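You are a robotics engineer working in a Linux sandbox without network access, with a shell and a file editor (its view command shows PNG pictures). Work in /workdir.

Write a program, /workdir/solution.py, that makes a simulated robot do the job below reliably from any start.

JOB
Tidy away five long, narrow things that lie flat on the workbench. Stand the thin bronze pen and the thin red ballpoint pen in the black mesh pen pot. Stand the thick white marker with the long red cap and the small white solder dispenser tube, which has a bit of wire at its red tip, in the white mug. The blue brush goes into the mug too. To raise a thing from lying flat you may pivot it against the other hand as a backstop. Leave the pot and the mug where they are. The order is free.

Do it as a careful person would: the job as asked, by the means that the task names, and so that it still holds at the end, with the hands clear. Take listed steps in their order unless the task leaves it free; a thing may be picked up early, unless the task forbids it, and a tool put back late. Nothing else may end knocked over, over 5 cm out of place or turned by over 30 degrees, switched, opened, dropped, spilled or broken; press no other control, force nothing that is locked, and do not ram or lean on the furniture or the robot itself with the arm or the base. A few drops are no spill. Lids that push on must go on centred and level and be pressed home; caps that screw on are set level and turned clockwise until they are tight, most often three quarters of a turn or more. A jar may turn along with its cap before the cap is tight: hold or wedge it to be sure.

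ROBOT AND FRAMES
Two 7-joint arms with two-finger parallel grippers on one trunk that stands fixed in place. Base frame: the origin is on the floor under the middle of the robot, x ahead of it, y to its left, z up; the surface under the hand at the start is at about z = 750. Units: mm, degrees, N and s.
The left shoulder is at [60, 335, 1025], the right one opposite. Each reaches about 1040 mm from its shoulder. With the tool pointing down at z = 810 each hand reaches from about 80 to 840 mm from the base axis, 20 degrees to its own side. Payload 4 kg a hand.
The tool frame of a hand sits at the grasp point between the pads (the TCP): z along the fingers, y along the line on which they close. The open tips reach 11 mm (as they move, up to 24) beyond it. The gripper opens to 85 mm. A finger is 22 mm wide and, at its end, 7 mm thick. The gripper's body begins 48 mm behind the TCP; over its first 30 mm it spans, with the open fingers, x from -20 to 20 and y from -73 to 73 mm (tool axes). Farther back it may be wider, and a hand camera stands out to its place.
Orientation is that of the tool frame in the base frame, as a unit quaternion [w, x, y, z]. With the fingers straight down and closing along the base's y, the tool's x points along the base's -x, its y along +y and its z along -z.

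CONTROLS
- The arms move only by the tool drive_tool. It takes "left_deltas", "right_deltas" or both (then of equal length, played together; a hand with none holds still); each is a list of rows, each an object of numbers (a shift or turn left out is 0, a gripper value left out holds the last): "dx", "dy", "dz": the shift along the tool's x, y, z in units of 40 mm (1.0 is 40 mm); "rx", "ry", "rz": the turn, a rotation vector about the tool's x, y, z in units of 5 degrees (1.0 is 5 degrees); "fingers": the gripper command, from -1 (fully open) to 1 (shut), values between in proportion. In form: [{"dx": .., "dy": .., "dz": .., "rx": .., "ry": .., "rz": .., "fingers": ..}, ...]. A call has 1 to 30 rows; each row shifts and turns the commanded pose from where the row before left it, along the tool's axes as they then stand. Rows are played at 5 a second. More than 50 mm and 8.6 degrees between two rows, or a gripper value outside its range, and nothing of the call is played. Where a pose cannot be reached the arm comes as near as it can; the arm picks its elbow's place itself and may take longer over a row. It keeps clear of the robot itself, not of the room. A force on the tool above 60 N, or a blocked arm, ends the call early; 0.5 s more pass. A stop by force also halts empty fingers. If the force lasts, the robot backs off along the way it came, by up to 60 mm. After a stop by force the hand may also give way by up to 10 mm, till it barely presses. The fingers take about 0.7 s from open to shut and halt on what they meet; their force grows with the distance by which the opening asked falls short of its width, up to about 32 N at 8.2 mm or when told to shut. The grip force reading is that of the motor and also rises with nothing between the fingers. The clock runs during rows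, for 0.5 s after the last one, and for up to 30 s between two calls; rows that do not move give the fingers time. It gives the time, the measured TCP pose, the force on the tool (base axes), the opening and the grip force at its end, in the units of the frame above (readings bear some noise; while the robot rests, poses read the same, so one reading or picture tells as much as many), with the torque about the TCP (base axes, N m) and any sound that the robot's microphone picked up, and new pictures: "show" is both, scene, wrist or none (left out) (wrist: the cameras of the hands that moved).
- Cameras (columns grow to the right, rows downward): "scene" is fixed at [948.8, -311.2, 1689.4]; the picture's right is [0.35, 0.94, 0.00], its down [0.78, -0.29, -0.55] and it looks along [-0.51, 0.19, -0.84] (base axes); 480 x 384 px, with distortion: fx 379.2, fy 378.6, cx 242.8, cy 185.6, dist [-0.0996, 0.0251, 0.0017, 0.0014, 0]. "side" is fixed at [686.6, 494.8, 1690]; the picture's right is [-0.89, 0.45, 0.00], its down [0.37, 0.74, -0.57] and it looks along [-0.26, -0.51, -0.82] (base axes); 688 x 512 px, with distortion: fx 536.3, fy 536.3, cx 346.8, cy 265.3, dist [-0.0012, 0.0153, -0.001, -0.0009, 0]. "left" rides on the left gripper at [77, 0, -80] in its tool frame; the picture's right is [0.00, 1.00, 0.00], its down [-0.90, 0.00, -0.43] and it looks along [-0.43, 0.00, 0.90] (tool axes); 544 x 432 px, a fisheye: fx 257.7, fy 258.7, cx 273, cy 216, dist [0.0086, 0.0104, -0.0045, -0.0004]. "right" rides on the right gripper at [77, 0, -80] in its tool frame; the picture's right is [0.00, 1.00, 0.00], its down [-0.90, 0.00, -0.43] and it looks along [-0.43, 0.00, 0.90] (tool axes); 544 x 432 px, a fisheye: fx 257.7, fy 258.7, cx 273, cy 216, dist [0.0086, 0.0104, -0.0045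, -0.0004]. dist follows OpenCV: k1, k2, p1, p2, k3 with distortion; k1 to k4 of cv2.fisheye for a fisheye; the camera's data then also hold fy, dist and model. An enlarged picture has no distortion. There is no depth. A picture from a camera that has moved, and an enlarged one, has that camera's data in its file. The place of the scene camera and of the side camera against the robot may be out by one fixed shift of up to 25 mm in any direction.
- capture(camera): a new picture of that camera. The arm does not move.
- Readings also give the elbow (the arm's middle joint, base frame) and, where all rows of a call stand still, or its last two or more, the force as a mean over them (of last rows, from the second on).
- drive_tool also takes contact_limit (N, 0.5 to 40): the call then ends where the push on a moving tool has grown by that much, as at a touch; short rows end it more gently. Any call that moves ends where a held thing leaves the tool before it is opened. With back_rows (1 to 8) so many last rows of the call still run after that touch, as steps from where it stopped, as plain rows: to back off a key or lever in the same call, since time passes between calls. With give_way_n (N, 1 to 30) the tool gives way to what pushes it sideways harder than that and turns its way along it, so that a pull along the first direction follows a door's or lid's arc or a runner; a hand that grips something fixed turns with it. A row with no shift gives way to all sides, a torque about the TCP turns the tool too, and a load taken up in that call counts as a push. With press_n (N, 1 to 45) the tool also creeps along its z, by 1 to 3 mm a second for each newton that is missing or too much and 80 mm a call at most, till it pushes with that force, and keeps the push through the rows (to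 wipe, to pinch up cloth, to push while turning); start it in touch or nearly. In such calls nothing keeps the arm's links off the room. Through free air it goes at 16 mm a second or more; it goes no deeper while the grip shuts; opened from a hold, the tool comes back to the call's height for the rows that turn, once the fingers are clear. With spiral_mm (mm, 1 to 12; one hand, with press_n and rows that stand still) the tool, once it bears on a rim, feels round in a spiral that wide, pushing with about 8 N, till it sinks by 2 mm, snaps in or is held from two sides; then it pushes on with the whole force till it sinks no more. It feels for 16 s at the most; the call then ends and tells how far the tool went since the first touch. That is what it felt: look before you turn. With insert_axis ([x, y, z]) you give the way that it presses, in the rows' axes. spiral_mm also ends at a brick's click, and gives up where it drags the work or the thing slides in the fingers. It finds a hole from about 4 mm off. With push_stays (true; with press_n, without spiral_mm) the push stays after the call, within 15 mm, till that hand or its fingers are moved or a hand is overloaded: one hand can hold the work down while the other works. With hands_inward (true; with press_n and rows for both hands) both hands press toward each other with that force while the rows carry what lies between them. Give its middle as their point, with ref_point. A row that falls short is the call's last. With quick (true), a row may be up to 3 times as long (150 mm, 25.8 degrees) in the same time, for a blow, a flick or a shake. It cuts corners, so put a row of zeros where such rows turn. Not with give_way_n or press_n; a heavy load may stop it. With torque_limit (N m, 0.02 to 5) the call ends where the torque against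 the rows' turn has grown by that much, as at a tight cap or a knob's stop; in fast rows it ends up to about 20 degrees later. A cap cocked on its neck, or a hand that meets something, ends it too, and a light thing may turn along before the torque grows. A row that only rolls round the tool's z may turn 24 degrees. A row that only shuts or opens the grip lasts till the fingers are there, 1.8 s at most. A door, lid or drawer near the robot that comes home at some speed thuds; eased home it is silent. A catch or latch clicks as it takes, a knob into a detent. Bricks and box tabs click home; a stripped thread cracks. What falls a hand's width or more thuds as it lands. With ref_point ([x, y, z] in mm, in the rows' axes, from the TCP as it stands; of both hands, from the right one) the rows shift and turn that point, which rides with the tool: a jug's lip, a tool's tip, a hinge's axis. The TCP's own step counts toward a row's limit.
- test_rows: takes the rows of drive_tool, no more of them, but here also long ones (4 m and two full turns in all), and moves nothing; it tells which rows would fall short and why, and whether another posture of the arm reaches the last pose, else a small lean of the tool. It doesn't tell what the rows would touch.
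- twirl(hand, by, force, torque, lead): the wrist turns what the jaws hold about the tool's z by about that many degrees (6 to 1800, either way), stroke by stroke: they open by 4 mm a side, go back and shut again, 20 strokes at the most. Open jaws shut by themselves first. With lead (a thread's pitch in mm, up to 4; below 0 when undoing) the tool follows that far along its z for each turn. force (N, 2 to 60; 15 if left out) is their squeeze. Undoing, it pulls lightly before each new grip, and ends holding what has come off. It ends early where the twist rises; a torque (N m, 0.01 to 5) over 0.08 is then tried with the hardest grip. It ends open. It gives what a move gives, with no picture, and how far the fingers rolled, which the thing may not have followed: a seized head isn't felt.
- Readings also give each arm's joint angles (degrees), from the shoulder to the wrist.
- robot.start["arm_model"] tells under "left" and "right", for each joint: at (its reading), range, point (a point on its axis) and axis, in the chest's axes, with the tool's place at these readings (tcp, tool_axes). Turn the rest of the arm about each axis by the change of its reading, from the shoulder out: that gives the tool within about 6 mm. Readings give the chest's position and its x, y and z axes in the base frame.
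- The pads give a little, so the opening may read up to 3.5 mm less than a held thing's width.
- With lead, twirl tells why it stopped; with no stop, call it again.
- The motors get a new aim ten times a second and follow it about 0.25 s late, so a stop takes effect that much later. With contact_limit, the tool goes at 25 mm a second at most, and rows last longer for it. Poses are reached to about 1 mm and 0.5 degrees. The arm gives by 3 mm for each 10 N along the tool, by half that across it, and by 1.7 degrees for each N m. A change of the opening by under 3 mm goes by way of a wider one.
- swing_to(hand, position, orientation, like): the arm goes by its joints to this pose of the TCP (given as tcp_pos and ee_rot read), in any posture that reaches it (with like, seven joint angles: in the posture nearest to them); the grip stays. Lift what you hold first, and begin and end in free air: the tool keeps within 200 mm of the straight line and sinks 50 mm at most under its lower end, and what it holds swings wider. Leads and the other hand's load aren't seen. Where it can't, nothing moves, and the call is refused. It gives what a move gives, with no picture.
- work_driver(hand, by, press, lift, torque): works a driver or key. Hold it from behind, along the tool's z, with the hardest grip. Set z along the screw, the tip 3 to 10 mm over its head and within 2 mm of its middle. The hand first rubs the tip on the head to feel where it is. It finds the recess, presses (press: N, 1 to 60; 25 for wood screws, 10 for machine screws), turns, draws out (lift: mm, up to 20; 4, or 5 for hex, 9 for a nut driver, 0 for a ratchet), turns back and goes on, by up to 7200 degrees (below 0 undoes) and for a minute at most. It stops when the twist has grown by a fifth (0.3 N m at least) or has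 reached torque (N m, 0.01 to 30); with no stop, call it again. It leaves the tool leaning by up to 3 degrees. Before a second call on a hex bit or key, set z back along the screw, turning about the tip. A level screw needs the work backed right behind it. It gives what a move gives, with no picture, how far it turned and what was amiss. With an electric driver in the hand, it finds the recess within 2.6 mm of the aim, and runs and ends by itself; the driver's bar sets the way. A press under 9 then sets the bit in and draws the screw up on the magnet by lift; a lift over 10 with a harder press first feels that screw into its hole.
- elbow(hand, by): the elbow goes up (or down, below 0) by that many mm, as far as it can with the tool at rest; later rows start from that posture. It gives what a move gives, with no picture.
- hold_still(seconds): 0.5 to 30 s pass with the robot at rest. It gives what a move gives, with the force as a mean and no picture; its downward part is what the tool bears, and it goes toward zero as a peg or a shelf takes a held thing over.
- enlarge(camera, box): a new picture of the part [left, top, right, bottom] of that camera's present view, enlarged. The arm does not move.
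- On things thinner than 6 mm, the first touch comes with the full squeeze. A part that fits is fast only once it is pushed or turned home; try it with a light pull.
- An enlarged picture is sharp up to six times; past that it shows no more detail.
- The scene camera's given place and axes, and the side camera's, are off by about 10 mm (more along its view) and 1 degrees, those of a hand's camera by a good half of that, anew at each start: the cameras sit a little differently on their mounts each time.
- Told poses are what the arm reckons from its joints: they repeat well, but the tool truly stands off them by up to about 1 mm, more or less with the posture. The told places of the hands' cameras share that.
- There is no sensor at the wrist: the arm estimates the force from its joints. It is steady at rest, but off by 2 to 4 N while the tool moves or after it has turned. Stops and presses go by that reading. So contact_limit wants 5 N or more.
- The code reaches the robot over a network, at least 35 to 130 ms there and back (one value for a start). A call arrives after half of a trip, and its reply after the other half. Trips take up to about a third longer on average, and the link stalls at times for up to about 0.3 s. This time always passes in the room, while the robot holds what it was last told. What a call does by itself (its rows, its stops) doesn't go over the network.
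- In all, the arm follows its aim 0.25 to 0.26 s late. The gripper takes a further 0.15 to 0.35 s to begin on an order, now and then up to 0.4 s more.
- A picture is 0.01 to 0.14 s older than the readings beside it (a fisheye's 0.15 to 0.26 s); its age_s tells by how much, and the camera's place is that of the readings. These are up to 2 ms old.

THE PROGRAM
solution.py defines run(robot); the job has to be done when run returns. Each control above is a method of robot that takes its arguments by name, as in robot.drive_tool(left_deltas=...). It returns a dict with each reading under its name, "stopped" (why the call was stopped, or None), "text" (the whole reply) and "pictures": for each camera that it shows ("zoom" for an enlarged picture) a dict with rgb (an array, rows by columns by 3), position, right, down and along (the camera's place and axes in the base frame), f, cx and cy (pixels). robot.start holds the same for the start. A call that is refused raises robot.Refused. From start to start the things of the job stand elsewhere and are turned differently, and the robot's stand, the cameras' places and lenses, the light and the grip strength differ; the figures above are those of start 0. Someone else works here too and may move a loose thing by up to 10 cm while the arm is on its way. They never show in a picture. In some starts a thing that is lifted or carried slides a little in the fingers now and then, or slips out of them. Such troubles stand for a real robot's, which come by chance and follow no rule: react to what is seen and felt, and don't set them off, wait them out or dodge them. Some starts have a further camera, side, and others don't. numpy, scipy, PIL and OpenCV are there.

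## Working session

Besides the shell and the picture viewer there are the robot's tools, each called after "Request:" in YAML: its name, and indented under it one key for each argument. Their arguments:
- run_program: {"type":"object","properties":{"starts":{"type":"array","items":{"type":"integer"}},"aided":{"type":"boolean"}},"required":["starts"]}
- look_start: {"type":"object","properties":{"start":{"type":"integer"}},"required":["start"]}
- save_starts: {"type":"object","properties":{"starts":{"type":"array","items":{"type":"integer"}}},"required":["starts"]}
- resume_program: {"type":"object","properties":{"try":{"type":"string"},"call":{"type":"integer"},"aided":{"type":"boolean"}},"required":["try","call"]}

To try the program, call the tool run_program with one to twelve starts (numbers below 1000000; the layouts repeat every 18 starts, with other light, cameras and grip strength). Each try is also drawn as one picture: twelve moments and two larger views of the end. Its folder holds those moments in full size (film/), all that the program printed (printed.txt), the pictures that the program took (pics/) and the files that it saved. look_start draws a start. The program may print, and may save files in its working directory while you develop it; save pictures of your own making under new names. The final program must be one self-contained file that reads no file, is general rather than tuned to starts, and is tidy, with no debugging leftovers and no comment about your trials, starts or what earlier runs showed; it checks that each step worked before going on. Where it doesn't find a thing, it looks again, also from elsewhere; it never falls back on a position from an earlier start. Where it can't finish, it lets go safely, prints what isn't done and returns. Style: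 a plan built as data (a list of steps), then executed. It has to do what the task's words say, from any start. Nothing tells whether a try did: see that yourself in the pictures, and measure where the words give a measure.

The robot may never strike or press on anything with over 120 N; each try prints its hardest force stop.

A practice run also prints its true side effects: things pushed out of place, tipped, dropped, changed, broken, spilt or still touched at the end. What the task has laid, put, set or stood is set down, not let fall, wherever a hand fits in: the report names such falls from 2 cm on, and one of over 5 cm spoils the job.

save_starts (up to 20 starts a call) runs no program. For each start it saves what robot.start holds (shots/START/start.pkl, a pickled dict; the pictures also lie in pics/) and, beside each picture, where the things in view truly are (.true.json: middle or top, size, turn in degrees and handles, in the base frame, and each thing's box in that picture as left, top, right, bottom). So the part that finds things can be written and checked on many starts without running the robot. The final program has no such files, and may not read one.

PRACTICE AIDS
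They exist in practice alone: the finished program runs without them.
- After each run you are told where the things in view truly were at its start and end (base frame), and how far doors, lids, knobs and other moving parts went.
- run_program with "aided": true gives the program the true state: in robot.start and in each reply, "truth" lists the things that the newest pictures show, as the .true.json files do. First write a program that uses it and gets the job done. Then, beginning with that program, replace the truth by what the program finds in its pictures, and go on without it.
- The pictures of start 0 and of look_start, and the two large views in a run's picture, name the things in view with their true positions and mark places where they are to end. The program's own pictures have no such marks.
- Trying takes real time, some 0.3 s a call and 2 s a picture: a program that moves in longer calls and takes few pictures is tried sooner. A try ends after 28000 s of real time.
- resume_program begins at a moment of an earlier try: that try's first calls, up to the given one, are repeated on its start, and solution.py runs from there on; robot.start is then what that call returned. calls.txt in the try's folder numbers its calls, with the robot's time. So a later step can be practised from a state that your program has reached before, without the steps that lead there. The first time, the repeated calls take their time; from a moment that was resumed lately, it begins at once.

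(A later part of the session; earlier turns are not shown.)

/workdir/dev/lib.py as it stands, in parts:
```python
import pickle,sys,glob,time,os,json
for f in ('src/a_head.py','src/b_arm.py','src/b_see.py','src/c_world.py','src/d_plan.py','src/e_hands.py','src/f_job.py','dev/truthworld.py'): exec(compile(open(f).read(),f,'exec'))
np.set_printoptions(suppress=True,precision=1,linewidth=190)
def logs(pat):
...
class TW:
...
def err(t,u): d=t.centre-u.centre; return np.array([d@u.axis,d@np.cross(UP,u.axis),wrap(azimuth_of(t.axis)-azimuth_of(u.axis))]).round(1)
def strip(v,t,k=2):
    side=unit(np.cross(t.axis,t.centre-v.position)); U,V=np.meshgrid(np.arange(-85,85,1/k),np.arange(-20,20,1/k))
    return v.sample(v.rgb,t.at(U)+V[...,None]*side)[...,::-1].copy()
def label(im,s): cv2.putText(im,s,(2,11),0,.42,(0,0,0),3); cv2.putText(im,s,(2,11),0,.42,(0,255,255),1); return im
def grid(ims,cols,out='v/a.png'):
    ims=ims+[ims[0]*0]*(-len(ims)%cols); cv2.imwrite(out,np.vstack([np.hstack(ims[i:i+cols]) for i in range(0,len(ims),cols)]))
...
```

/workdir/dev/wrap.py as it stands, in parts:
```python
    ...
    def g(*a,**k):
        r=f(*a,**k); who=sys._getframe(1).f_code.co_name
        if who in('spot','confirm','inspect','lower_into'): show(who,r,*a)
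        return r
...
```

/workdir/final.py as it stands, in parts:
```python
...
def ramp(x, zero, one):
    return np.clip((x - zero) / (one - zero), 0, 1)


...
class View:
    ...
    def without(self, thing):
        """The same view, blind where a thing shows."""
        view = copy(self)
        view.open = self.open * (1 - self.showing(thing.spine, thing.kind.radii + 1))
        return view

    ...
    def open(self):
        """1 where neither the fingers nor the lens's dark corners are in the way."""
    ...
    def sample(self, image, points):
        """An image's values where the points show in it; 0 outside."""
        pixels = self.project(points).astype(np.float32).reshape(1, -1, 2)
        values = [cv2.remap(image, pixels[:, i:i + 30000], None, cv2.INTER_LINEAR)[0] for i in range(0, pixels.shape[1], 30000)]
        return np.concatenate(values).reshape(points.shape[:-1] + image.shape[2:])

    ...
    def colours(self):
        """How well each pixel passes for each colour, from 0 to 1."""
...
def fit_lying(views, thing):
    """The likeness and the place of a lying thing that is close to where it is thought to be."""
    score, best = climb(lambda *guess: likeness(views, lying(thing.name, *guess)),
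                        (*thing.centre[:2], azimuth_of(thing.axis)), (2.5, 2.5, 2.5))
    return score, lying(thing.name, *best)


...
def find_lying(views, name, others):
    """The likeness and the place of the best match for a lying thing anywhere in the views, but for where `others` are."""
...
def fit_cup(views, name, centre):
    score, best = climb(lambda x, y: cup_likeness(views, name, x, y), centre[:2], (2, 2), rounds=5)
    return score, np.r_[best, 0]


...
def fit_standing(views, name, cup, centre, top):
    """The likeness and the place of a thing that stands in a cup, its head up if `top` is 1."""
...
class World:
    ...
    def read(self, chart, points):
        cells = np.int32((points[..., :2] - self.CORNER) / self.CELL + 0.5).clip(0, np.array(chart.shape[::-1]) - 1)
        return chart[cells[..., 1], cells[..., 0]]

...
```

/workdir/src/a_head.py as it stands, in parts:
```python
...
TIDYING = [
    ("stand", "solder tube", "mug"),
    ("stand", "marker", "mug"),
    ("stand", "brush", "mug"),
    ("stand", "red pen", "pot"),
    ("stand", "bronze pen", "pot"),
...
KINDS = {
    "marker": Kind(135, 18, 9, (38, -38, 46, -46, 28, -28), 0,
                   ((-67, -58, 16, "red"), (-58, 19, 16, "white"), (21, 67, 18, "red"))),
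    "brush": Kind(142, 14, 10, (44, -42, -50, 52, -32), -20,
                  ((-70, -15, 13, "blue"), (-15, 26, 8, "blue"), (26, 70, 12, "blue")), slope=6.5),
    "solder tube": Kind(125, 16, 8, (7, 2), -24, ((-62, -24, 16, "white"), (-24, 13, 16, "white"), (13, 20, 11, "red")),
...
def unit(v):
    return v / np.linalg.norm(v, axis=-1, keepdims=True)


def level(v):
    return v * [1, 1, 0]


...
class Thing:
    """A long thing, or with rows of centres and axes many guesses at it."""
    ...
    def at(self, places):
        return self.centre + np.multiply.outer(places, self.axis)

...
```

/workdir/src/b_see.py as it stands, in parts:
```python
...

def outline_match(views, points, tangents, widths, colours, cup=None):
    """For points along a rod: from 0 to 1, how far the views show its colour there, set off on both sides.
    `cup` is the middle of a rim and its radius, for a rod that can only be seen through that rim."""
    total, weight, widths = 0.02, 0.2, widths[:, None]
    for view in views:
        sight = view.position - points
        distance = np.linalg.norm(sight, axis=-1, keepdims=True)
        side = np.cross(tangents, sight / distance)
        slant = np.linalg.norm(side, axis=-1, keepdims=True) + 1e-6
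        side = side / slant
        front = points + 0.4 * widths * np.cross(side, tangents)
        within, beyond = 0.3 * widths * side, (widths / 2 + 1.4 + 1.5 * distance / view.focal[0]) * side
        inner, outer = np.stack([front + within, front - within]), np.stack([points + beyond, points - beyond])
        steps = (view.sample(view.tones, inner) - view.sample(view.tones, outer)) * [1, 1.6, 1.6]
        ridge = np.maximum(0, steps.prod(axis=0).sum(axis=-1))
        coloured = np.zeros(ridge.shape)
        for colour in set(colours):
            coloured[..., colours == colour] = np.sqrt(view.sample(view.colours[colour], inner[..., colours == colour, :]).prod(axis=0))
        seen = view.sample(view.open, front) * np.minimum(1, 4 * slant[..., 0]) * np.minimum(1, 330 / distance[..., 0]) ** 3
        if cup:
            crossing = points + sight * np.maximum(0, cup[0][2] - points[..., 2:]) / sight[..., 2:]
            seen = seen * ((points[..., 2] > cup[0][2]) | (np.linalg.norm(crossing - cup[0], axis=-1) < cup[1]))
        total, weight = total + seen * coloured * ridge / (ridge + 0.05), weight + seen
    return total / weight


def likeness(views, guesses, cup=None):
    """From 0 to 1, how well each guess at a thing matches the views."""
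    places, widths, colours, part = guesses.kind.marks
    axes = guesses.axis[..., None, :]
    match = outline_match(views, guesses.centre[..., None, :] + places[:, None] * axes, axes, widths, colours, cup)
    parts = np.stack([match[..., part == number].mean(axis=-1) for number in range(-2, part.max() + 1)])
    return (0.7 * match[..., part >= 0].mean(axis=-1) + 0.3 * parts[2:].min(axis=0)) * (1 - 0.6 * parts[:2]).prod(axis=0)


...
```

```bash
cd /workdir; ls runs | tail -8; cat > dev/brief.sh <<'E'
#!/bin/bash
for d in "$@"; do echo "== $d"; grep -v '^ *$' $d/printed.txt | grep -v -e '^   confirm 0.[4-9]. by [0-4]\.' -e '^   grip' -e '^      in .* 0.[3-9]' -e '^   inspect' -e '^Done' -e '^   find .* 0.[5-9]' -e '^   lower_into .* 0.[5-9]' -e '^   held 0.[6-9]. slide -\?[0-2] turn -\?[0-3]\.' | cut -c1-130; done
E
chmod +x dev/brief.sh; dev/brief.sh runs/011_*
```

```text
009_start8
010_start4
011_start11
011_start13
011_start14
011_start16
011_start17
011_start19
== runs/011_start11
[43] call 23 TAKE solder tube left place -52 top -1 tilt 28 az 0 cost 22
   confirm 0.02 by 6.1 [-51.8 -96.3   0. ]
   confirm 0.02 by 0.0 [-51.8 -96.3   0. ]
Trying again: the solder tube is not where it was
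[123] call 57 TAKE solder tube left place -24 top -1 tilt 0 az 14 cost 0
[182] LAY [565.  213.  775.2] -90
[187] call 77 TAKE solder tube left place 7 top 1 tilt 52 az 90 cost 0
   down az -150 lean 15 foot [ -7.  -0. 760.] lane 14.7 hand 3.8
   STOP [229] call 100 drive_tool stopped in row 30 (left hand): the force on the tool changed by as much as was asked; the comman
   left 1.6
[251] call 116 TAKE marker left place 38 top 1 tilt 44 az 66 cost 3
   down az -165 lean 0 foot [ -6.   0. 760.] lane 16.8 hand 9.6
[330] call 156 TAKE brush left place -20 top 1 tilt 0 az -178 cost 0
[385] LAY [515.  355.9 775.2] -270
[390] call 176 TAKE brush left place 44 top 1 tilt 52 az 90 cost 0
   confirm 0.77 by 6.3 [ 0.  -0.2  4. ]
   down az 90 lean 9 foot [ -3. -15. 760.] lane 0.7 hand 2.6
   STOP [423] call 197 drive_tool stopped in row 30 (left hand): the force on the tool changed by as much as was asked; the comman
   left 0.5
      in brush 0.23 lean 10 [-0.8  4.4  1.8]
[450] call 214 TAKE red pen left place -36 top -1 tilt 36 az -80 cost 22
   down az -135 lean 0 foot [  0.   0. 755.] lane 32.0 hand 11.6
[528] call 251 TAKE bronze pen right place 0 top -1 tilt 0 az 47 cost 6
   confirm 0.39 by 0.6 [1.8 2.3 0. ]
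   confirm 0.39 by 0.0 [1.8 2.3 0. ]
[585] LAY [565.  111.  775.2] 90
[592] call 270 TAKE bronze pen left place 32 top 1 tilt 52 az -90 cost 0
   down az 105 lean 0 foot [ 11. -19. 756.] lane 10.0 hand 6.0
   STOP [636] call 294 drive_tool stopped in row 30 (left hand): the force on the tool changed by as much as was asked; the comman
   left 3.0
      in brush 0.20 lean 18 [-0.8  8.  -0.5]
END [759] calls 337 cpu 230
== runs/011_start13
[48] call 24 TAKE solder tube left place -24 top 1 tilt 0 az 180 cost 0
   confirm 0.03 by 14.1 [-30.4 -72.7   0. ]
   confirm 0.03 by 0.0 [-30.4 -72.7   0. ]
Trying again: the solder tube is not where it was
[134] call 58 TAKE solder tube left place -24 top -1 tilt 0 az 1 cost 0
[189] LAY [540.  263.  775.2] -90
[194] call 77 TAKE solder tube left place 7 top 1 tilt 44 az 90 cost 4
   down az 60 lean 14 foot [  3.   5. 770.] lane 15.9 hand 7.0
      in solder tube 0.28 lean 3 [-3.5 -0.1  1.4]
[257] call 117 TAKE marker left place 38 top 1 tilt 52 az 149 cost 0
   down az 75 lean -1 foot [-11. -20. 760.] lane 3.7 hand 7.7
[326] call 156 TAKE brush left place -42 top -1 tilt 44 az -8 cost 6
   down az 75 lean -1 foot [  3.  15. 759.] lane 9.1 hand 8.5
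      in marker 0.26 lean 12 [5.4 8.1 0.1]
[403] call 196 TAKE red pen left place 0 top 1 tilt 0 az 152 cost 0
[458] LAY [415.   89.  775.2] 270
[463] call 214 TAKE red pen left place 36 top 1 tilt 52 az -90 cost 3
   down az -135 lean 0 foot [  0.   0. 755.] lane 32.0 hand 13.8
   STOP [494] call 236 drive_tool stopped in row 27 (left hand): the force on the tool changed by as much as was asked; the comman
   left 26.8
   down az -135 lean 0 foot [ 13.  11. 755.] lane 15.0 hand 15.6
   STOP [507] call 242 drive_tool stopped in row 14 (left hand): the force on the tool changed by as much as was asked; the comman
   left 88.4
   down az -135 lean 8 foot [-17. -14. 755.] lane 11.2 hand 9.0
   STOP [523] call 249 drive_tool stopped in row 1 (left hand): the force on the tool changed by as much as was asked; the command
   left 1.2
[540] call 265 TAKE bronze pen right place 0 top 1 tilt 0 az 47 cost 5
[595] LAY [440.  111.  775.2] 90
[602] call 284 TAKE bronze pen left place -32 top -1 tilt 52 az -90 cost 3
   down az -105 lean 0 foot [ -4.  22. 755.] lane 10.0 hand 4.6
   STOP [642] call 308 drive_tool stopped in row 30 (left hand): the force on the tool changed by as much as was asked; the comman
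   left 3.4
END [761] calls 350 cpu 228
== runs/011_start14
[47] call 24 TAKE solder tube left place 4 top -1 tilt 0 az -1 cost 9
   SOUND [81] ['heard: thud']
Trying again: the solder tube is not in the fingers
[129] call 63 TAKE solder tube left place 4 top -1 tilt 0 az 1 cost 17
[187] LAY [492.  215.  775.2] 90
[192] call 83 TAKE solder tube left place 7 top 1 tilt 52 az -90 cost 0
   down az -150 lean 13 foot [ -2.  -5. 760.] lane 15.0 hand 3.8
   STOP [232] call 106 drive_tool stopped in row 30 (left hand): the force on the tool changed by as much as was asked; the comman
   left 2.3
      in solder tube 0.26 lean 18 [-3.8  1.5 -1.5]
[255] call 122 TAKE marker left place 38 top 1 tilt 52 az -117 cost 0
   down az -150 lean 0 foot [ 22.   0. 760.] lane 4.0 hand 4.0
[319] call 160 TAKE brush left place -42 top -1 tilt 52 az -116 cost 3
   down az 90 lean -1 foot [ -4.  20. 759.] lane 7.1 hand 10.1
      in solder tube 0.29 lean 6 [3.2 0.1 1.2]
[402] call 199 TAKE red pen left place 26 top 1 tilt 44 az -175 cost 19
   down az 60 lean 0 foot [ -3.  -5. 754.] lane 26.0 hand 10.9
[490] call 237 TAKE bronze pen right place 14 top -1 tilt 0 az 47 cost 4
   confirm 0.39 by 7.9 [9.  0.3 0. ]
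   confirm 0.39 by 0.0 [9.  0.3 0. ]
[551] LAY [674.3 -67.7 775.2] -135
[562] call 260 TAKE bronze pen right place 32 top 1 tilt 52 az 45 cost 6
   confirm 0.36 by 5.0 [-7.1 -6.5  0. ]
   confirm 0.36 by 0.0 [-7.1 -6.5  0. ]
   down az 135 lean 0 foot [ 17. -14. 755.] lane 10.0 hand 6.3
   STOP [602] call 283 drive_tool stopped in row 30 (right hand): the force on the tool changed by as much as was asked; the comma
   left 8.8
      in solder tube 0.26 lean 7 [20.9 -4.2  1. ]
END [725] calls 325 cpu 223
== runs/011_start16
[43] call 23 TAKE solder tube left place -24 top 1 tilt 0 az 180 cost 0
[93] LAY [490.  115.  775.2] 270
[98] call 41 TAKE solder tube left place 7 top 1 tilt 52 az -90 cost 0
   down az -150 lean 14 foot [ -3.  -5. 760.] lane 14.8 hand 3.8
   STOP [129] call 62 drive_tool stopped in row 30 (left hand): the force on the tool changed by as much as was asked; the command
   left 1.8
[150] call 78 TAKE marker left place -38 top -1 tilt 52 az -108 cost 3
   down az -165 lean -1 foot [ -5.   0. 760.] lane 13.4 hand 9.6
   STOP [192] call 99 drive_tool stopped in row 5 (left hand): the force on the tool changed by as much as was asked; the commande
   left 132.8
   down az -165 lean 0 foot [ 13. -11. 760.] lane 9.0 hand 4.2
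[223] call 121 TAKE brush left place 44 top 1 tilt 44 az -24 cost 3
   confirm 0.77 by 5.5 [-3.4  1.4  4. ]
   down az -195 lean 0 foot [-17.   0. 760.] lane 10.5 hand 10.3
      in marker 0.20 lean 16 [ 5.1  8.6 -1. ]
      in solder tube 0.27 lean 18 [ 1.9 -0.5 -1.4]
[300] call 159 TAKE red pen left place -36 top -1 tilt 52 az -89 cost 0
   down az -135 lean -1 foot [  1.   1. 755.] lane 30.9 hand 13.8
[379] call 196 TAKE bronze pen right place 0 top -1 tilt 14 az -133 cost 8
[448] LAY [768.4 -46.6 777.1] 45
[455] call 218 TAKE bronze pen right place -32 top -1 tilt 44 az 45 cost 10
   confirm 0.35 by 7.1 [ -1.7 -11.1   0. ]
   confirm 0.54 by 8.1 [-4.6 -4.1  0. ]
   confirm 0.41 by 10.1 [2.8 2.6 0. ]
   down az -60 lean 9 foot [ 12. -20. 754.] lane 8.8 hand 5.1
      in marker 0.22 lean 16 [ 5.1 10.6 -1.2]
END [620] calls 284 cpu 210
== runs/011_start17
[42] call 23 TAKE solder tube left place -24 top 1 tilt 0 az 180 cost 0
[93] LAY [490.  115.  775.2] 270
[98] call 41 TAKE solder tube left place 7 top 1 tilt 52 az -90 cost 0
   down az -150 lean 15 foot [ -4.  -6. 760.] lane 14.7 hand 3.8
   STOP [128] call 62 drive_tool stopped in row 30 (left hand): the force on the tool changed by as much as was asked; the command
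   left 1.1
[149] call 78 TAKE marker left place 38 top 1 tilt 52 az 176 cost 0
   down az 195 lean 0 foot [ -6.  -0. 760.] lane 18.0 hand 9.6
      in marker 0.29 lean 3 [-1.9  1.8  1.4]
[217] call 114 TAKE brush left place 44 top 1 tilt 52 az 70 cost 0
   down az 45 lean 0 foot [  4.  22. 760.] lane 6.5 hand 4.2
   STOP [275] call 137 drive_tool stopped in row 30 (left hand): the force on the tool changed by as much as was asked; the comman
   left 4.3
      in marker 0.24 lean 7 [3.3 7.2 1. ]
      in brush 0.17 lean 11 [ 5.4 -4.7 -0.3]
[296] call 153 TAKE red pen left place 0 top 1 tilt 0 az 168 cost 0
[354] LAY [415.   39.  775.2] 270
[359] call 172 TAKE red pen left place 36 top 1 tilt 52 az -90 cost 3
   down az 60 lean 1 foot [  1.   1. 755.] lane 30.7 hand 13.8
[414] call 210 TAKE bronze pen right place 0 top 1 tilt 0 az 47 cost 9
   confirm 0.37 by 2.6 [-1.5  0.3  0. ]
   confirm 0.37 by 0.0 [-1.5  0.3  0. ]
[478] LAY [465.   61.  775.2] 90
[488] call 232 TAKE bronze pen left place -32 top -1 tilt 52 az -90 cost 3
   confirm 0.50 by 5.7 [-0.1  4.7  0. ]
   down az 105 lean 1 foot [ 11. -18. 755.] lane 10.1 hand 6.1
   STOP [536] call 257 drive_tool stopped in row 30 (left hand): the force on the tool changed by as much as was asked; the comman
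   left 3.4
      in marker 0.27 lean 6 [0.9 5.7 1.2]
      in brush 0.12 lean 14 [ -0.3 -11.6  -1. ]
   find brush 0.30 [ 416.8 -453.3] 87 [ -10.2 -354.3  -70. ]
   find brush 0.32 [ 415.3 -457.8] 87 [ -11.7 -358.8  -70. ]
Not sure: the brush was let go in the mug, but could not be seen there.
END [761] calls 349 cpu 226
== runs/011_start19
[44] call 23 TAKE solder tube left place -10 top 1 tilt 28 az 179 cost 10
[93] LAY [540.   91.7 777.5] 270
[98] call 41 TAKE solder tube left place 7 top 1 tilt 52 az -90 cost 0
   down az -150 lean 16 foot [ -8.  -1. 760.] lane 14.5 hand 3.8
[151] call 78 TAKE marker left place 46 top 1 tilt 44 az 123 cost 26
   down az 45 lean 0 foot [-11.  -4. 760.] lane 14.0 hand 9.8
[218] call 118 TAKE brush left place 44 top 1 tilt 44 az 69 cost 3
   down az -165 lean 8 foot [ 17.   0. 760.] lane 2.2 hand 2.4
      in solder tube 0.29 lean 7 [4.6 5.7 1. ]
[302] call 156 TAKE red pen right place -36 top -1 tilt 44 az 88 cost 3
   down az 135 lean 0 foot [  0.   0. 755.] lane 32.0 hand 12.8
[389] call 196 TAKE bronze pen right place 0 top -1 tilt 0 az 47 cost 9
[439] LAY [565.   39.  775.2] -90
[446] call 213 TAKE bronze pen left place -32 top -1 tilt 52 az -90 cost 3
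   down az -135 lean -1 foot [ 17.   7. 754.] lane 10.7 hand 7.3
END [619] calls 282 cpu 207
```

```bash
cd /workdir; export OMP_NUM_THREADS=1; head -c 600 runs/011_start13/calls.txt; sed -n 236,238p runs/011_start13/calls.txt | cut -c1-400; cat > dev/t23.py <<'E'
exec(open('dev/lib.py').read())
ims=[]
for name,L in logs(sys.argv[1]):
    Z=[e for e in L if e['view'].lens is None][-6:]
    ims+=[label(cv2.resize(e['view'].rgb[...,::-1],(250,250),interpolation=cv2.INTER_AREA),name) for e in Z]
grid(ims,6)
E
timeout 300 python dev/t23.py 'runs/011_*'
```

```text
1 2.5 s swing_to
2 4.8 s swing_to
3 8.4 s swing_to
4 12.4 s swing_to
5 13.5 s hold_still
6 13.6 s capture
7 16.2 s swing_to
8 17.3 s hold_still
9 17.4 s capture
10 21.2 s swing_to
11 22.4 s hold_still
12 22.4 s capture
13 27.5 s swing_to
14 30.7 s swing_to
15 34.3 s swing_to
16 37.6 s swing_to
17 38.7 s hold_still
18 38.8 s capture
19 41.7 s swing_to
20 42.8 s hold_still
21 42.9 s capture
22 47.0 s swing_to
23 48.1 s hold_still
24 48.2 s capture
25 73.9 s drive_tool
26 77.8 s swing_to
27 81.6 s swing_to
28 85.4 s swing_to
29 86.8 s drive_tool
30 87.9 s hold_still
31 88.0 s capture
32 92.1 s dr236 500.1 s drive_tool
237 502.5 s drive_tool
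238 503.5 s drive_tool
```

View /workdir/v/a.png

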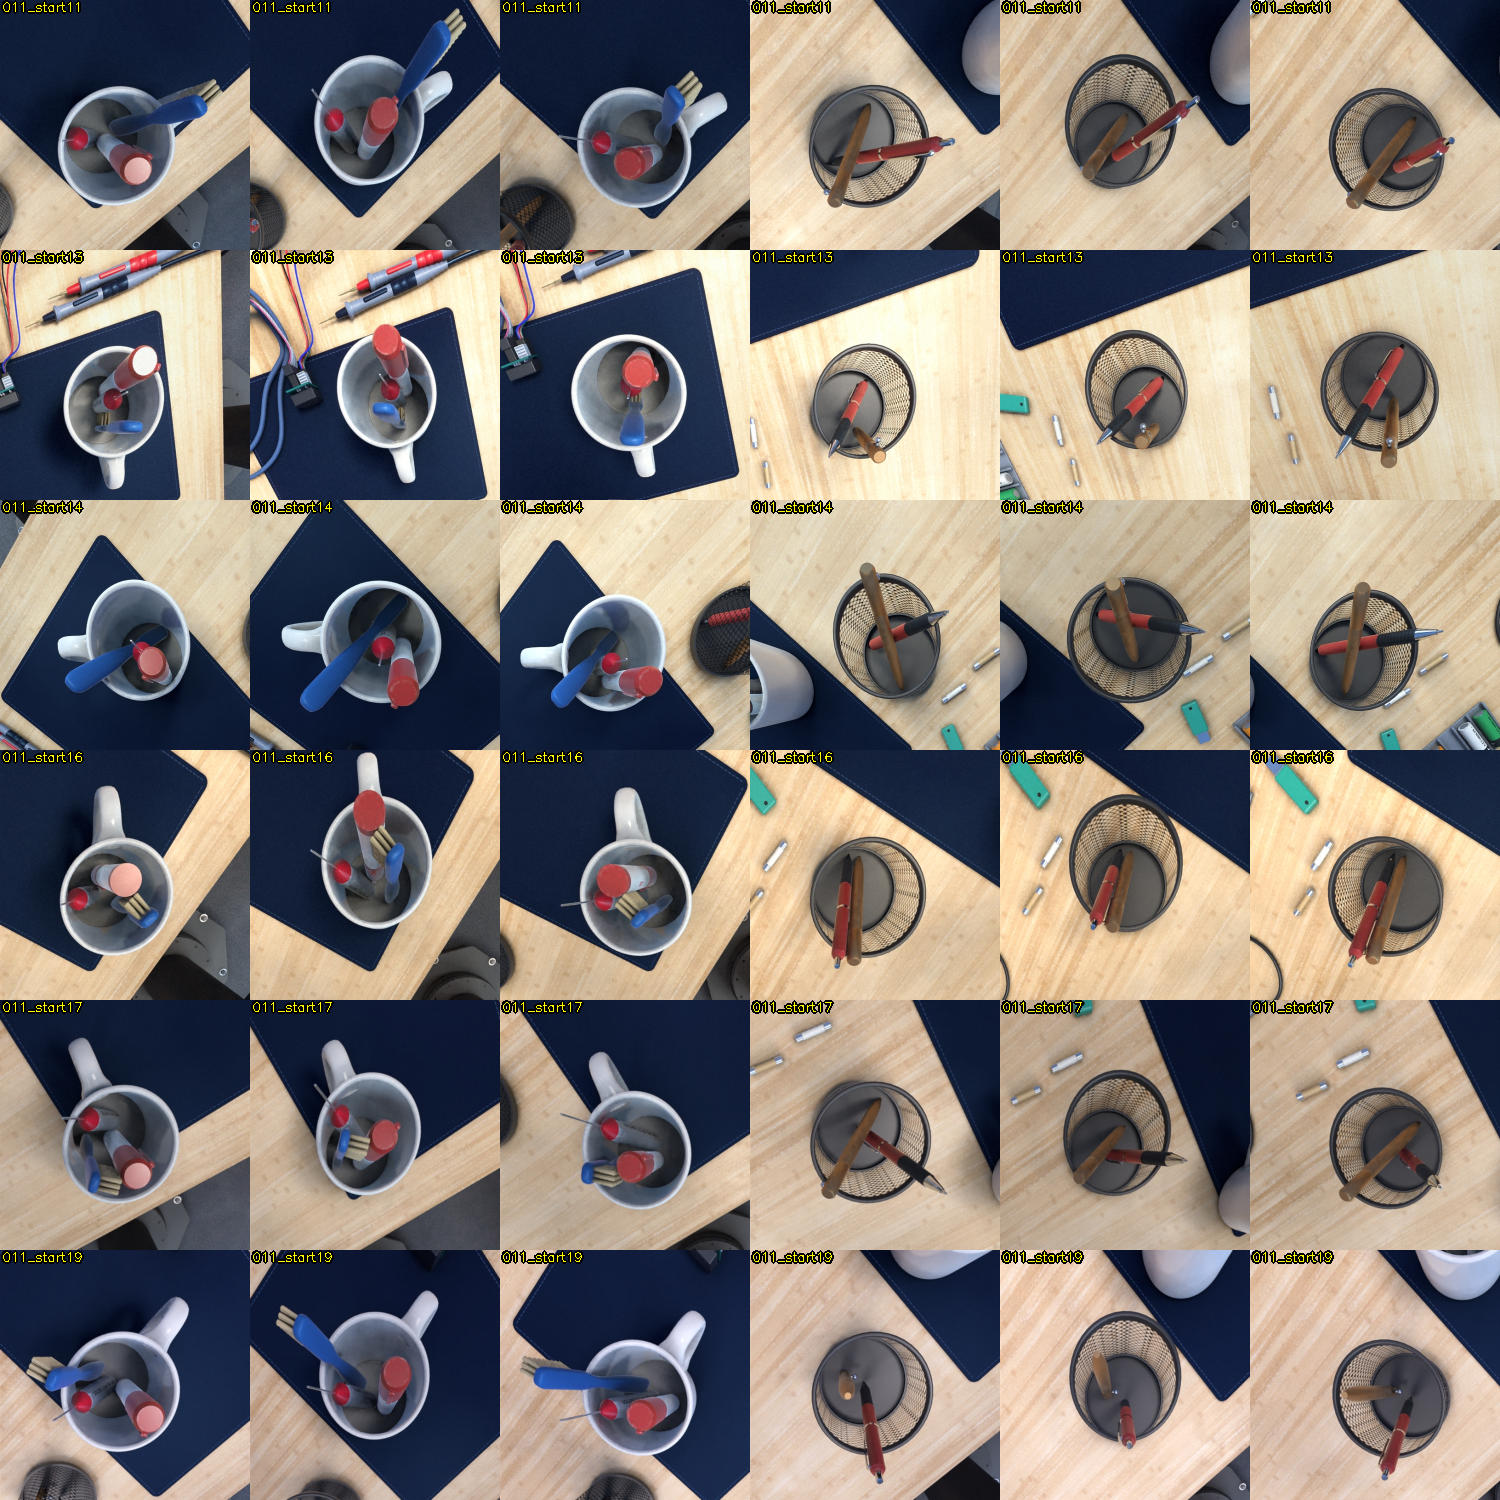

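```bash
cd /workdir; export OMP_NUM_THREADS=1; cat > dev/t24.py <<'E'
exec(open('dev/lib.py').read())
CUP={n:c for _,n,c in TIDYING}
def groups(L):
    i=0
    while i<len(L):
        if L[i]['tag']=='inspect':
            yield i,L[i-1:i+6] if L[i-1]['tag']=='stand' else L[i:i+6]; i+=6
        else: i+=1
if __name__=='__main__':
  for name,L in logs(sys.argv[1]):
    for i,G in groups(L):
        e=G[-1]; cup=min(e['cups'],key=lambda c:np.linalg.norm(level(e['view'].position-e['cups'][c]))); views=[g['view'] for g in G]; c=fit_cup(views,cup,e['cups'][cup])[1]
        out=[]
        for n in KINDS:
            if CUP[n]!=cup: continue
            if n in e['inside']:
                s,t=fit_standing(views,n,cup,c,np.sign(e['things'][n][1][2])); views=[v.without(t) for v in views] if s>.17 else views; out.append(f'{n} {s:.2f}')
            else: out.append(f'[{n} {max(fit_standing(views,n,cup,c,top)[0] for top in (1,-1)):.2f}]')
        print(name,cup,*out,flush=True)
E
(timeout 560 python dev/t24.py 'runs/011_start1[134]' > /tmp/a1 &  timeout 560 python dev/t24.py 'runs/011_start1[679]' > /tmp/a2; wait); cat /tmp/a1 /tmp/a2 | cut -c5-
```

```text
start11 mug [marker 0.27] [brush 0.02] solder tube 0.46
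start11 mug marker 0.36 [brush 0.10] solder tube 0.33
start11 mug marker 0.33 brush 0.23 solder tube 0.36
start11 pot red pen 0.59 [bronze pen 0.13]
start11 pot red pen 0.42 bronze pen 0.70
start11 mug marker 0.32 brush 0.20 solder tube 0.32
start11 pot red pen 0.42 bronze pen 0.72
start13 mug [marker 0.31] [brush 0.01] solder tube 0.28
start13 mug marker 0.34 [brush 0.10] solder tube 0.52
start13 mug marker 0.26 brush 0.26 solder tube 0.32
start13 pot red pen 0.81 [bronze pen 0.11]
start13 pot red pen 0.80 bronze pen 0.56
start13 mug marker 0.27 brush 0.24 solder tube 0.46
start13 pot red pen 0.79 bronze pen 0.50
start14 mug [marker 0.26] [brush 0.02] solder tube 0.26
start14 mug marker 0.28 [brush 0.10] solder tube 0.45
start14 mug marker 0.33 brush 0.55 solder tube 0.29
start14 pot red pen 0.80 [bronze pen 0.17]
start14 pot red pen 0.63 bronze pen 0.64
start14 mug marker 0.36 brush 0.55 solder tube 0.26
start14 pot red pen 0.62 bronze pen 0.69
start16 mug [marker 0.29] [brush 0.02] solder tube 0.43
start16 mug marker 0.29 [brush 0.10] solder tube 0.32
start16 mug marker 0.20 brush 0.20 solder tube 0.27
start16 pot red pen 0.68 [bronze pen 0.13]
start16 pot red pen 0.64 bronze pen 0.41
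start16 mug marker 0.22 brush 0.24 solder tube 0.48
start16 pot red pen 0.69 bronze pen 0.44
start17 mug [marker 0.24] [brush 0.01] solder tube 0.44
start17 mug marker 0.29 [brush 0.10] solder tube 0.35
start17 mug marker 0.24 brush 0.17 solder tube 0.32
start17 pot red pen 0.76 [bronze pen 0.10]
start17 pot red pen 0.67 bronze pen 0.73
start17 mug marker 0.27 brush 0.12 solder tube 0.39
start17 pot red pen 0.73 bronze pen 0.77
start19 mug [marker 0.27] [brush 0.02] solder tube 0.45
start19 mug marker 0.31 [brush 0.10] solder tube 0.39
start19 mug marker 0.33 brush 0.47 solder tube 0.29
start19 pot red pen 0.68 [bronze pen 0.12]
start19 pot red pen 0.63 bronze pen 0.50
start19 mug marker 0.33 brush 0.39 solder tube 0.30
start19 pot red pen 0.73 bronze pen 0.38
```

```bash
cd /workdir; export OMP_NUM_THREADS=1; cat > dev/t25.py <<'E'
exec(open('dev/lib.py').read())
ims=[]
for name,L in logs(sys.argv[1]):
    for e in L:
        if e['tag']=='confirm' and e['name']=='bronze pen':
            v=e['view']; k=Thing('bronze pen',*e['things']['bronze pen']); s,t=fit_lying([v],fit_lying([v],k)[1])
            T=TW(e['truth']).things.get('bronze pen')
            if s<.5:
                im=strip(v,t,3); cv2.line(im,(255-195,60),(255+195,60),(0,255,0),1); col=v.sample(v.colours['bronze'],t.at(np.arange(-85,85,1/3))[None]+np.arange(-20,20,1/3)[:,None,None]*unit(np.cross(t.axis,t.centre-v.position)))
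                ims.append(label(np.hstack([im,np.uint8(np.dstack([col]*3)*255)]),f'{name} {e["call"]} {s:.2f} {err(t,T) if T else ""}'))
grid(ims,1)
E
timeout 300 python dev/t25.py 'runs/01[01]_*'
```

```text
(no output)
```

View /workdir/v/a.png

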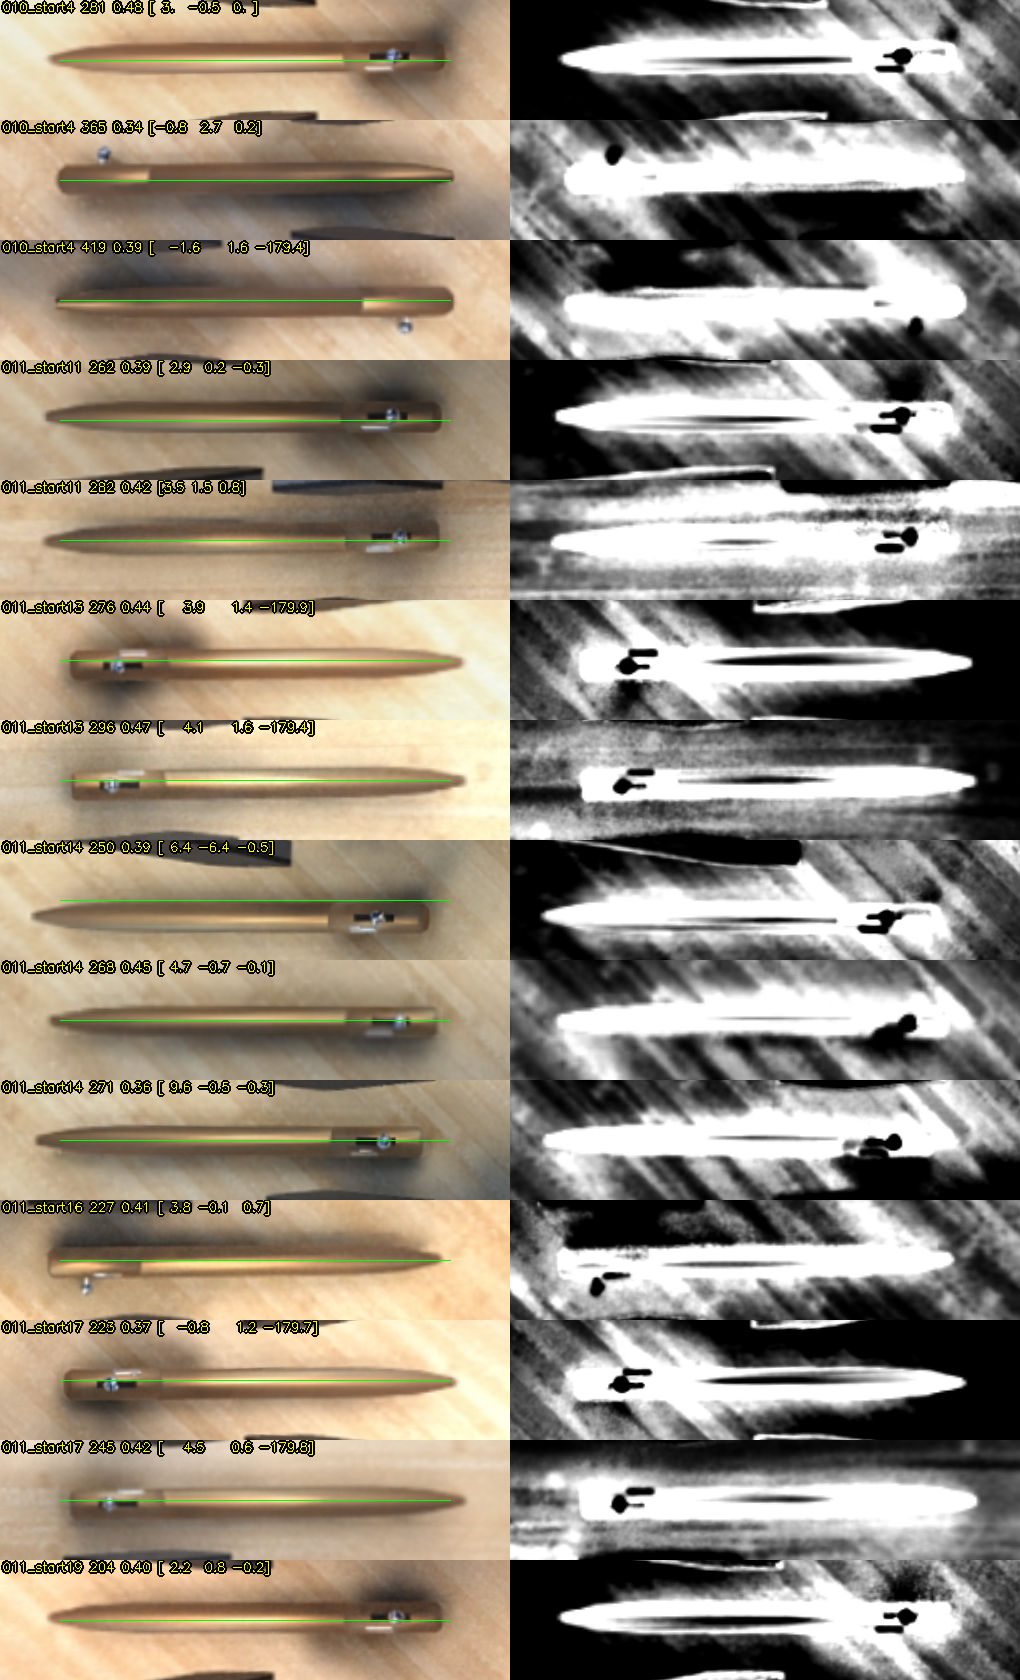

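```bash
cd /workdir; export OMP_NUM_THREADS=1; cat > dev/t26.py <<'E'
exec(open('dev/lib.py').read())
np.set_printoptions(precision=2)
for name,L in logs(sys.argv[1]):
    rows={}
    for e in L:
        if e['tag'] in('confirm','tour'):
            T=TW(e['truth']).things.get('bronze pen'); v=e['view']
            if T is None or T.centre[2]>760 or (e['tag']=='confirm' and e['name']!='bronze pen'): continue
            d=np.linalg.norm(v.position-T.centre)
            if d>420 or v.sample(v.open,T.spine).mean()<.9: continue
            if e['tag']=='tour': T=fit_lying([v],T)[1]
            side=unit(np.cross(T.axis,T.centre-v.position)); P=T.at(np.arange(-45,45,3.))
            f=lambda offs:v.sample(v.tones,P+np.array(offs)[:,None,None]*side).reshape(-1,3)
            rows.setdefault(e['tag'],[]).append((f([-2.5,0,2.5]),f([-14,-10,10,14])))
    for k,r in rows.items():
        a,b=[np.vstack([x[i] for x in r]) for i in (0,1)]; pc=lambda x:np.percentile(x,[10,50,90])
        print(name[4:],k[:4],len(r),'pen L',pc(a[:,0]),'R',pc(a[:,1]),'warm',pc(a[:,1]+a[:,2]),'| wood L',pc(b[:,0]),'warm',pc(b[:,1]+b[:,2]))
E
timeout 300 python dev/t26.py 'runs/01[01]_*'; timeout 200 python - <<'E'
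exec(open('/workdir/dev/lib.py').read())
print([n for n,L in logs('runs/00[5-8]_*')])
E
```

```text
start4 tour 6 pen L [-0.8  -0.47 -0.12] R [0.04 0.12 0.19] warm [0.08 0.23 0.35] | wood L [-0.24 -0.05  0.16] warm [-0.08  0.04  0.1 ]
start4 conf 10 pen L [-0.87 -0.58 -0.01] R [0.01 0.1  0.19] warm [0.03 0.18 0.34] | wood L [-0.56 -0.01  0.16] warm [-0.22 -0.05  0.04]
start11 tour 2 pen L [-0.84 -0.59 -0.21] R [0.04 0.08 0.11] warm [0.1  0.17 0.22] | wood L [-0.31 -0.21 -0.13] warm [-0.01  0.02  0.06]
start11 conf 4 pen L [-0.85 -0.45 -0.03] R [0.01 0.08 0.12] warm [0.03 0.16 0.24] | wood L [-0.33 -0.09  0.07] warm [-0.03  0.02  0.07]
start13 tour 2 pen L [-0.77 -0.49 -0.17] R [0.06 0.13 0.17] warm [0.1  0.23 0.31] | wood L [-0.21 -0.09  0.  ] warm [0.04 0.08 0.12]
start13 conf 4 pen L [-0.83 -0.3   0.01] R [-0.01  0.07  0.17] warm [0.01 0.15 0.31] | wood L [-0.23 -0.    0.16] warm [-0.11 -0.03  0.02]
start14 tour 2 pen L [-0.71 -0.49 -0.12] R [0.03 0.09 0.12] warm [0.08 0.19 0.27] | wood L [-0.22 -0.09 -0.  ] warm [-0.    0.03  0.07]
start14 conf 4 pen L [-0.85 -0.4  -0.06] R [0.01 0.08 0.11] warm [0.03 0.16 0.22] | wood L [-0.34 -0.1   0.06] warm [-0.07 -0.    0.05]
start16 tour 1 pen L [-0.74 -0.5  -0.17] R [0.05 0.09 0.12] warm [0.1  0.17 0.24] | wood L [-0.25 -0.17 -0.08] warm [0.01 0.04 0.08]
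start16 conf 4 pen L [-0.95 -0.59 -0.17] R [0.05 0.09 0.16] warm [0.1  0.17 0.28] | wood L [-0.55 -0.1   0.07] warm [-0.1  -0.01  0.05]
start17 tour 1 pen L [-0.66 -0.38 -0.01] R [0.02 0.1  0.16] warm [0.06 0.23 0.33] | wood L [-0.08 -0.01  0.07] warm [0.04 0.08 0.12]
start17 conf 4 pen L [-0.78 -0.28 -0.02] R [0.01 0.08 0.14] warm [0.08 0.17 0.25] | wood L [-0.27 -0.01  0.17] warm [-0.07 -0.02  0.02]
start19 tour 1 pen L [-0.63 -0.38 -0.08] R [0.02 0.08 0.13] warm [0.07 0.2  0.26] | wood L [-0.09 -0.03  0.03] warm [0.03 0.06 0.09]
start19 conf 4 pen L [-0.8  -0.52  0.02] R [0.02 0.08 0.14] warm [0.05 0.14 0.27] | wood L [-0.3  -0.05  0.17] warm [-0.03  0.02  0.07]
['007_start0', '008_start1', '008_start2', '008_start3', '008_start5', '008_start7', '008_start9']
```

```bash
cd /workdir; export OMP_NUM_THREADS=1; cat > dev/t27.py <<'E'
exec(open('dev/lib.py').read())
np.set_printoptions(precision=2)
D=[];S=[]
for name,L in logs('runs/01[01]_*'):
    for e in L:
        if e['tag']=='confirm' and e['name']=='bronze pen': D.append((e['view'],Thing('bronze pen',*e['things']['bronze pen']),TW(e['truth']).things['bronze pen']))
    T=[e for e in L if e['tag']=='tour'][:6]; S.append(([e['view'] for e in T],TW(sum((e['truth'] for e in T),[])).things))
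    del L
def old(light,red,yellow,warm): return ramp(warm, -0.15, 0.05) * ramp(yellow, -0.14, -0.02) * ramp(red, 0.6, 0.4) * ramp(light, 0.15, -0.15)
def a(light,red,yellow,warm): return ramp(warm-.3*light, 0.06, 0.2)*ramp(warm, -0.1, 0.06) * ramp(yellow, -0.14, -0.02) * ramp(red, 0.6, 0.4)
def b(light,red,yellow,warm): return ramp(warm-.3*light, 0.02, 0.15)*ramp(warm, -0.1, 0.06) * ramp(yellow, -0.14, -0.02) * ramp(red, 0.6, 0.4)
def c(light,red,yellow,warm): return ramp(warm-.15*light, 0.03, 0.15)*ramp(warm, -0.05, 0.08) * ramp(yellow, -0.14, -0.02) * ramp(red, 0.6, 0.4)
def setc(v,f):
    l,r,y=np.moveaxis(v.tones,2,0); v.colours['bronze']=f(l,r,y,r+y)
for f in (old,a,b,c):
    R=[]
    for v,k,T in D:
        setc(v,f); s,t=fit_lying([v],fit_lying([v],k)[1]); R.append([s,*np.abs(err(t,T)[:2])])
    R=np.array(R); print(f.__name__,'score',np.percentile(R[:,0],[0,10,50]),'along',np.percentile(R[:,1],[50,90,100]),'across',np.percentile(R[:,2],[50,90,100]))
    out=[]
    for V,T in S:
        for v in V: setc(v,f)
        out.append((fit_lying(V,T['bronze pen'])[0],find_lying(V,'bronze pen',list(T.values()))[0]))
    print('    survey true',np.array(out)[:,0],'false',np.array(out)[:,1],flush=True)
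E
timeout 560 python dev/t27.py
```

```text
old score [0.34 0.39 0.52] along [3.3 4.7 9.6] across [0.75 2.3  6.4 ]
    survey true [0.6  0.56 0.59 0.62 0.57 0.61 0.57] false [0.25 0.28 0.59 0.28 0.29 0.61 0.57]
a score [0.22 0.33 0.44] along [3.9 7.9 9.6] across [0.9  2.22 5.5 ]
    survey true [0.55 0.55 0.53 0.61 0.56 0.59 0.55] false [0.55 0.55 0.53 0.61 0.56 0.59 0.55]
b score [0.3  0.36 0.5 ] along [3.3  5.19 9.6 ] across [0.9  2.22 6.1 ]
    survey true [0.58 0.56 0.57 0.62 0.57 0.61 0.56] false [0.58 0.56 0.57 0.62 0.57 0.61 0.57]
c score [0.25 0.3  0.44] along [ 3.45  7.85 16.5 ] across [0.9 1.6 3.3]
    survey true [0.56 0.54 0.54 0.6  0.56 0.6  0.55] false [0.56 0.54 0.54 0.6  0.56 0.6  0.55]
```

```bash
cd /workdir; export OMP_NUM_THREADS=1; cat > dev/t27.py <<'E'
exec(open('dev/lib.py').read())
np.set_printoptions(precision=2)
D=[]
for name,L in logs('runs/01[01]_*'):
    for e in L:
        if e['tag']=='confirm':
            n=e['name']; k=Thing(n,*e['things'][n]); T=TW(e['truth']).things.get(n)
            if T and np.linalg.norm(T.centre-k.centre)<15: D.append((e['view'],k,T))
    del L
src=open('src/b_see.py').read(); i=src.index('def outline_match'); src=src[i:src.index('def likeness')]
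def variant(a,b): assert a in src; exec(src.replace(a,b),globals())
def test(tag):
  for n in KINDS:
    R=[]
    for v,k,T in D:
        if k.name==n:
            s,t=fit_lying([v],fit_lying([v],k)[1]); R.append([s,*np.abs(err(t,T)[:2])])
    R=np.array(R); print(tag,n[:6],len(R),'score',np.percentile(R[:,0],[0,10,50]),'along',np.percentile(R[:,1],[50,90,100]),'across',np.percentile(R[:,2],[50,90,100]),flush=True)
test('old')
variant('0.3 * widths * side','0.38 * widths * side'); test('.38')
variant('front = points + 0.4 * widths','front = points + 0.25 * widths'); test('front')
variant('steps = (view.sample(view.tones, inner) - ','steps = ((view.sample(view.tones, inner)+view.sample(view.tones, np.stack([points+1.4*within,points-1.4*within])))/2 - '); test('avg')
E
timeout 560 python dev/t27.py
```

```text
old marker 14 score [0.63 0.64 0.68] along [0.9 1.2 1.5] across [1.65 2.01 2.4 ]
old brush 16 score [0.75 0.76 0.77] along [2.4  5.05 6.7 ] across [0.25 0.55 0.6 ]
old solder 32 score [0.47 0.54 0.67] along [0.9  1.79 3.6 ] across [0.55 1.19 2.  ]
old red pe 19 score [0.46 0.73 0.75] along [1.6  2.34 2.6 ] across [1.5  2.22 3.6 ]
old bronze 34 score [0.34 0.39 0.52] along [3.3 4.7 9.6] across [0.75 2.3  6.4 ]
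.38 marker 14 score [0.62 0.63 0.66] along [0.6  1.17 1.5 ] across [1.55 1.97 2.2 ]
.38 brush 16 score [0.58 0.64 0.69] along [3.5 4.8 5.4] across [0.25 0.5  0.5 ]
.38 solder 32 score [0.43 0.46 0.63] along [0.7  2.59 4.  ] across [0.55 1.29 2.  ]
.38 red pe 19 score [0.38 0.55 0.67] along [1.4 2.3 6.6] across [1.6  1.94 3.9 ]
.38 bronze 34 score [0.29 0.38 0.5 ] along [3.5 8.1 9.3] across [0.5 1.2 2.9]
front marker 14 score [0.63 0.65 0.67] along [1.6  2.67 2.8 ] across [1.25 1.77 1.8 ]
front brush 16 score [0.75 0.76 0.78] along [1.35 3.8  4.6 ] across [0.3  0.45 0.6 ]
front solder 32 score [0.48 0.56 0.69] along [0.85 1.79 2.4 ] across [0.55 1.28 2.5 ]
front red pe 19 score [0.47 0.74 0.75] along [1.7  3.12 3.3 ] across [1.4  1.98 3.4 ]
front bronze 34 score [0.35 0.39 0.52] along [3.4  4.98 9.7 ] across [0.85 2.3  6.2 ]
avg marker 14 score [0.61 0.62 0.66] along [0.9  1.44 1.7 ] across [1.7 1.9 2.1]
avg brush 16 score [0.74 0.75 0.77] along [3.65 5.1  6.4 ] across [0.2  0.55 0.6 ]
avg solder 32 score [0.45 0.52 0.65] along [0.9 1.6 2.2] across [0.5 0.9 1.9]
avg red pe 19 score [0.44 0.71 0.74] along [1.7  2.22 2.6 ] across [1.5  2.12 3.6 ]
avg bronze 34 score [0.34 0.38 0.5 ] along [3.05 4.67 9.4 ] across [0.65 2.02 6.3 ]
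```

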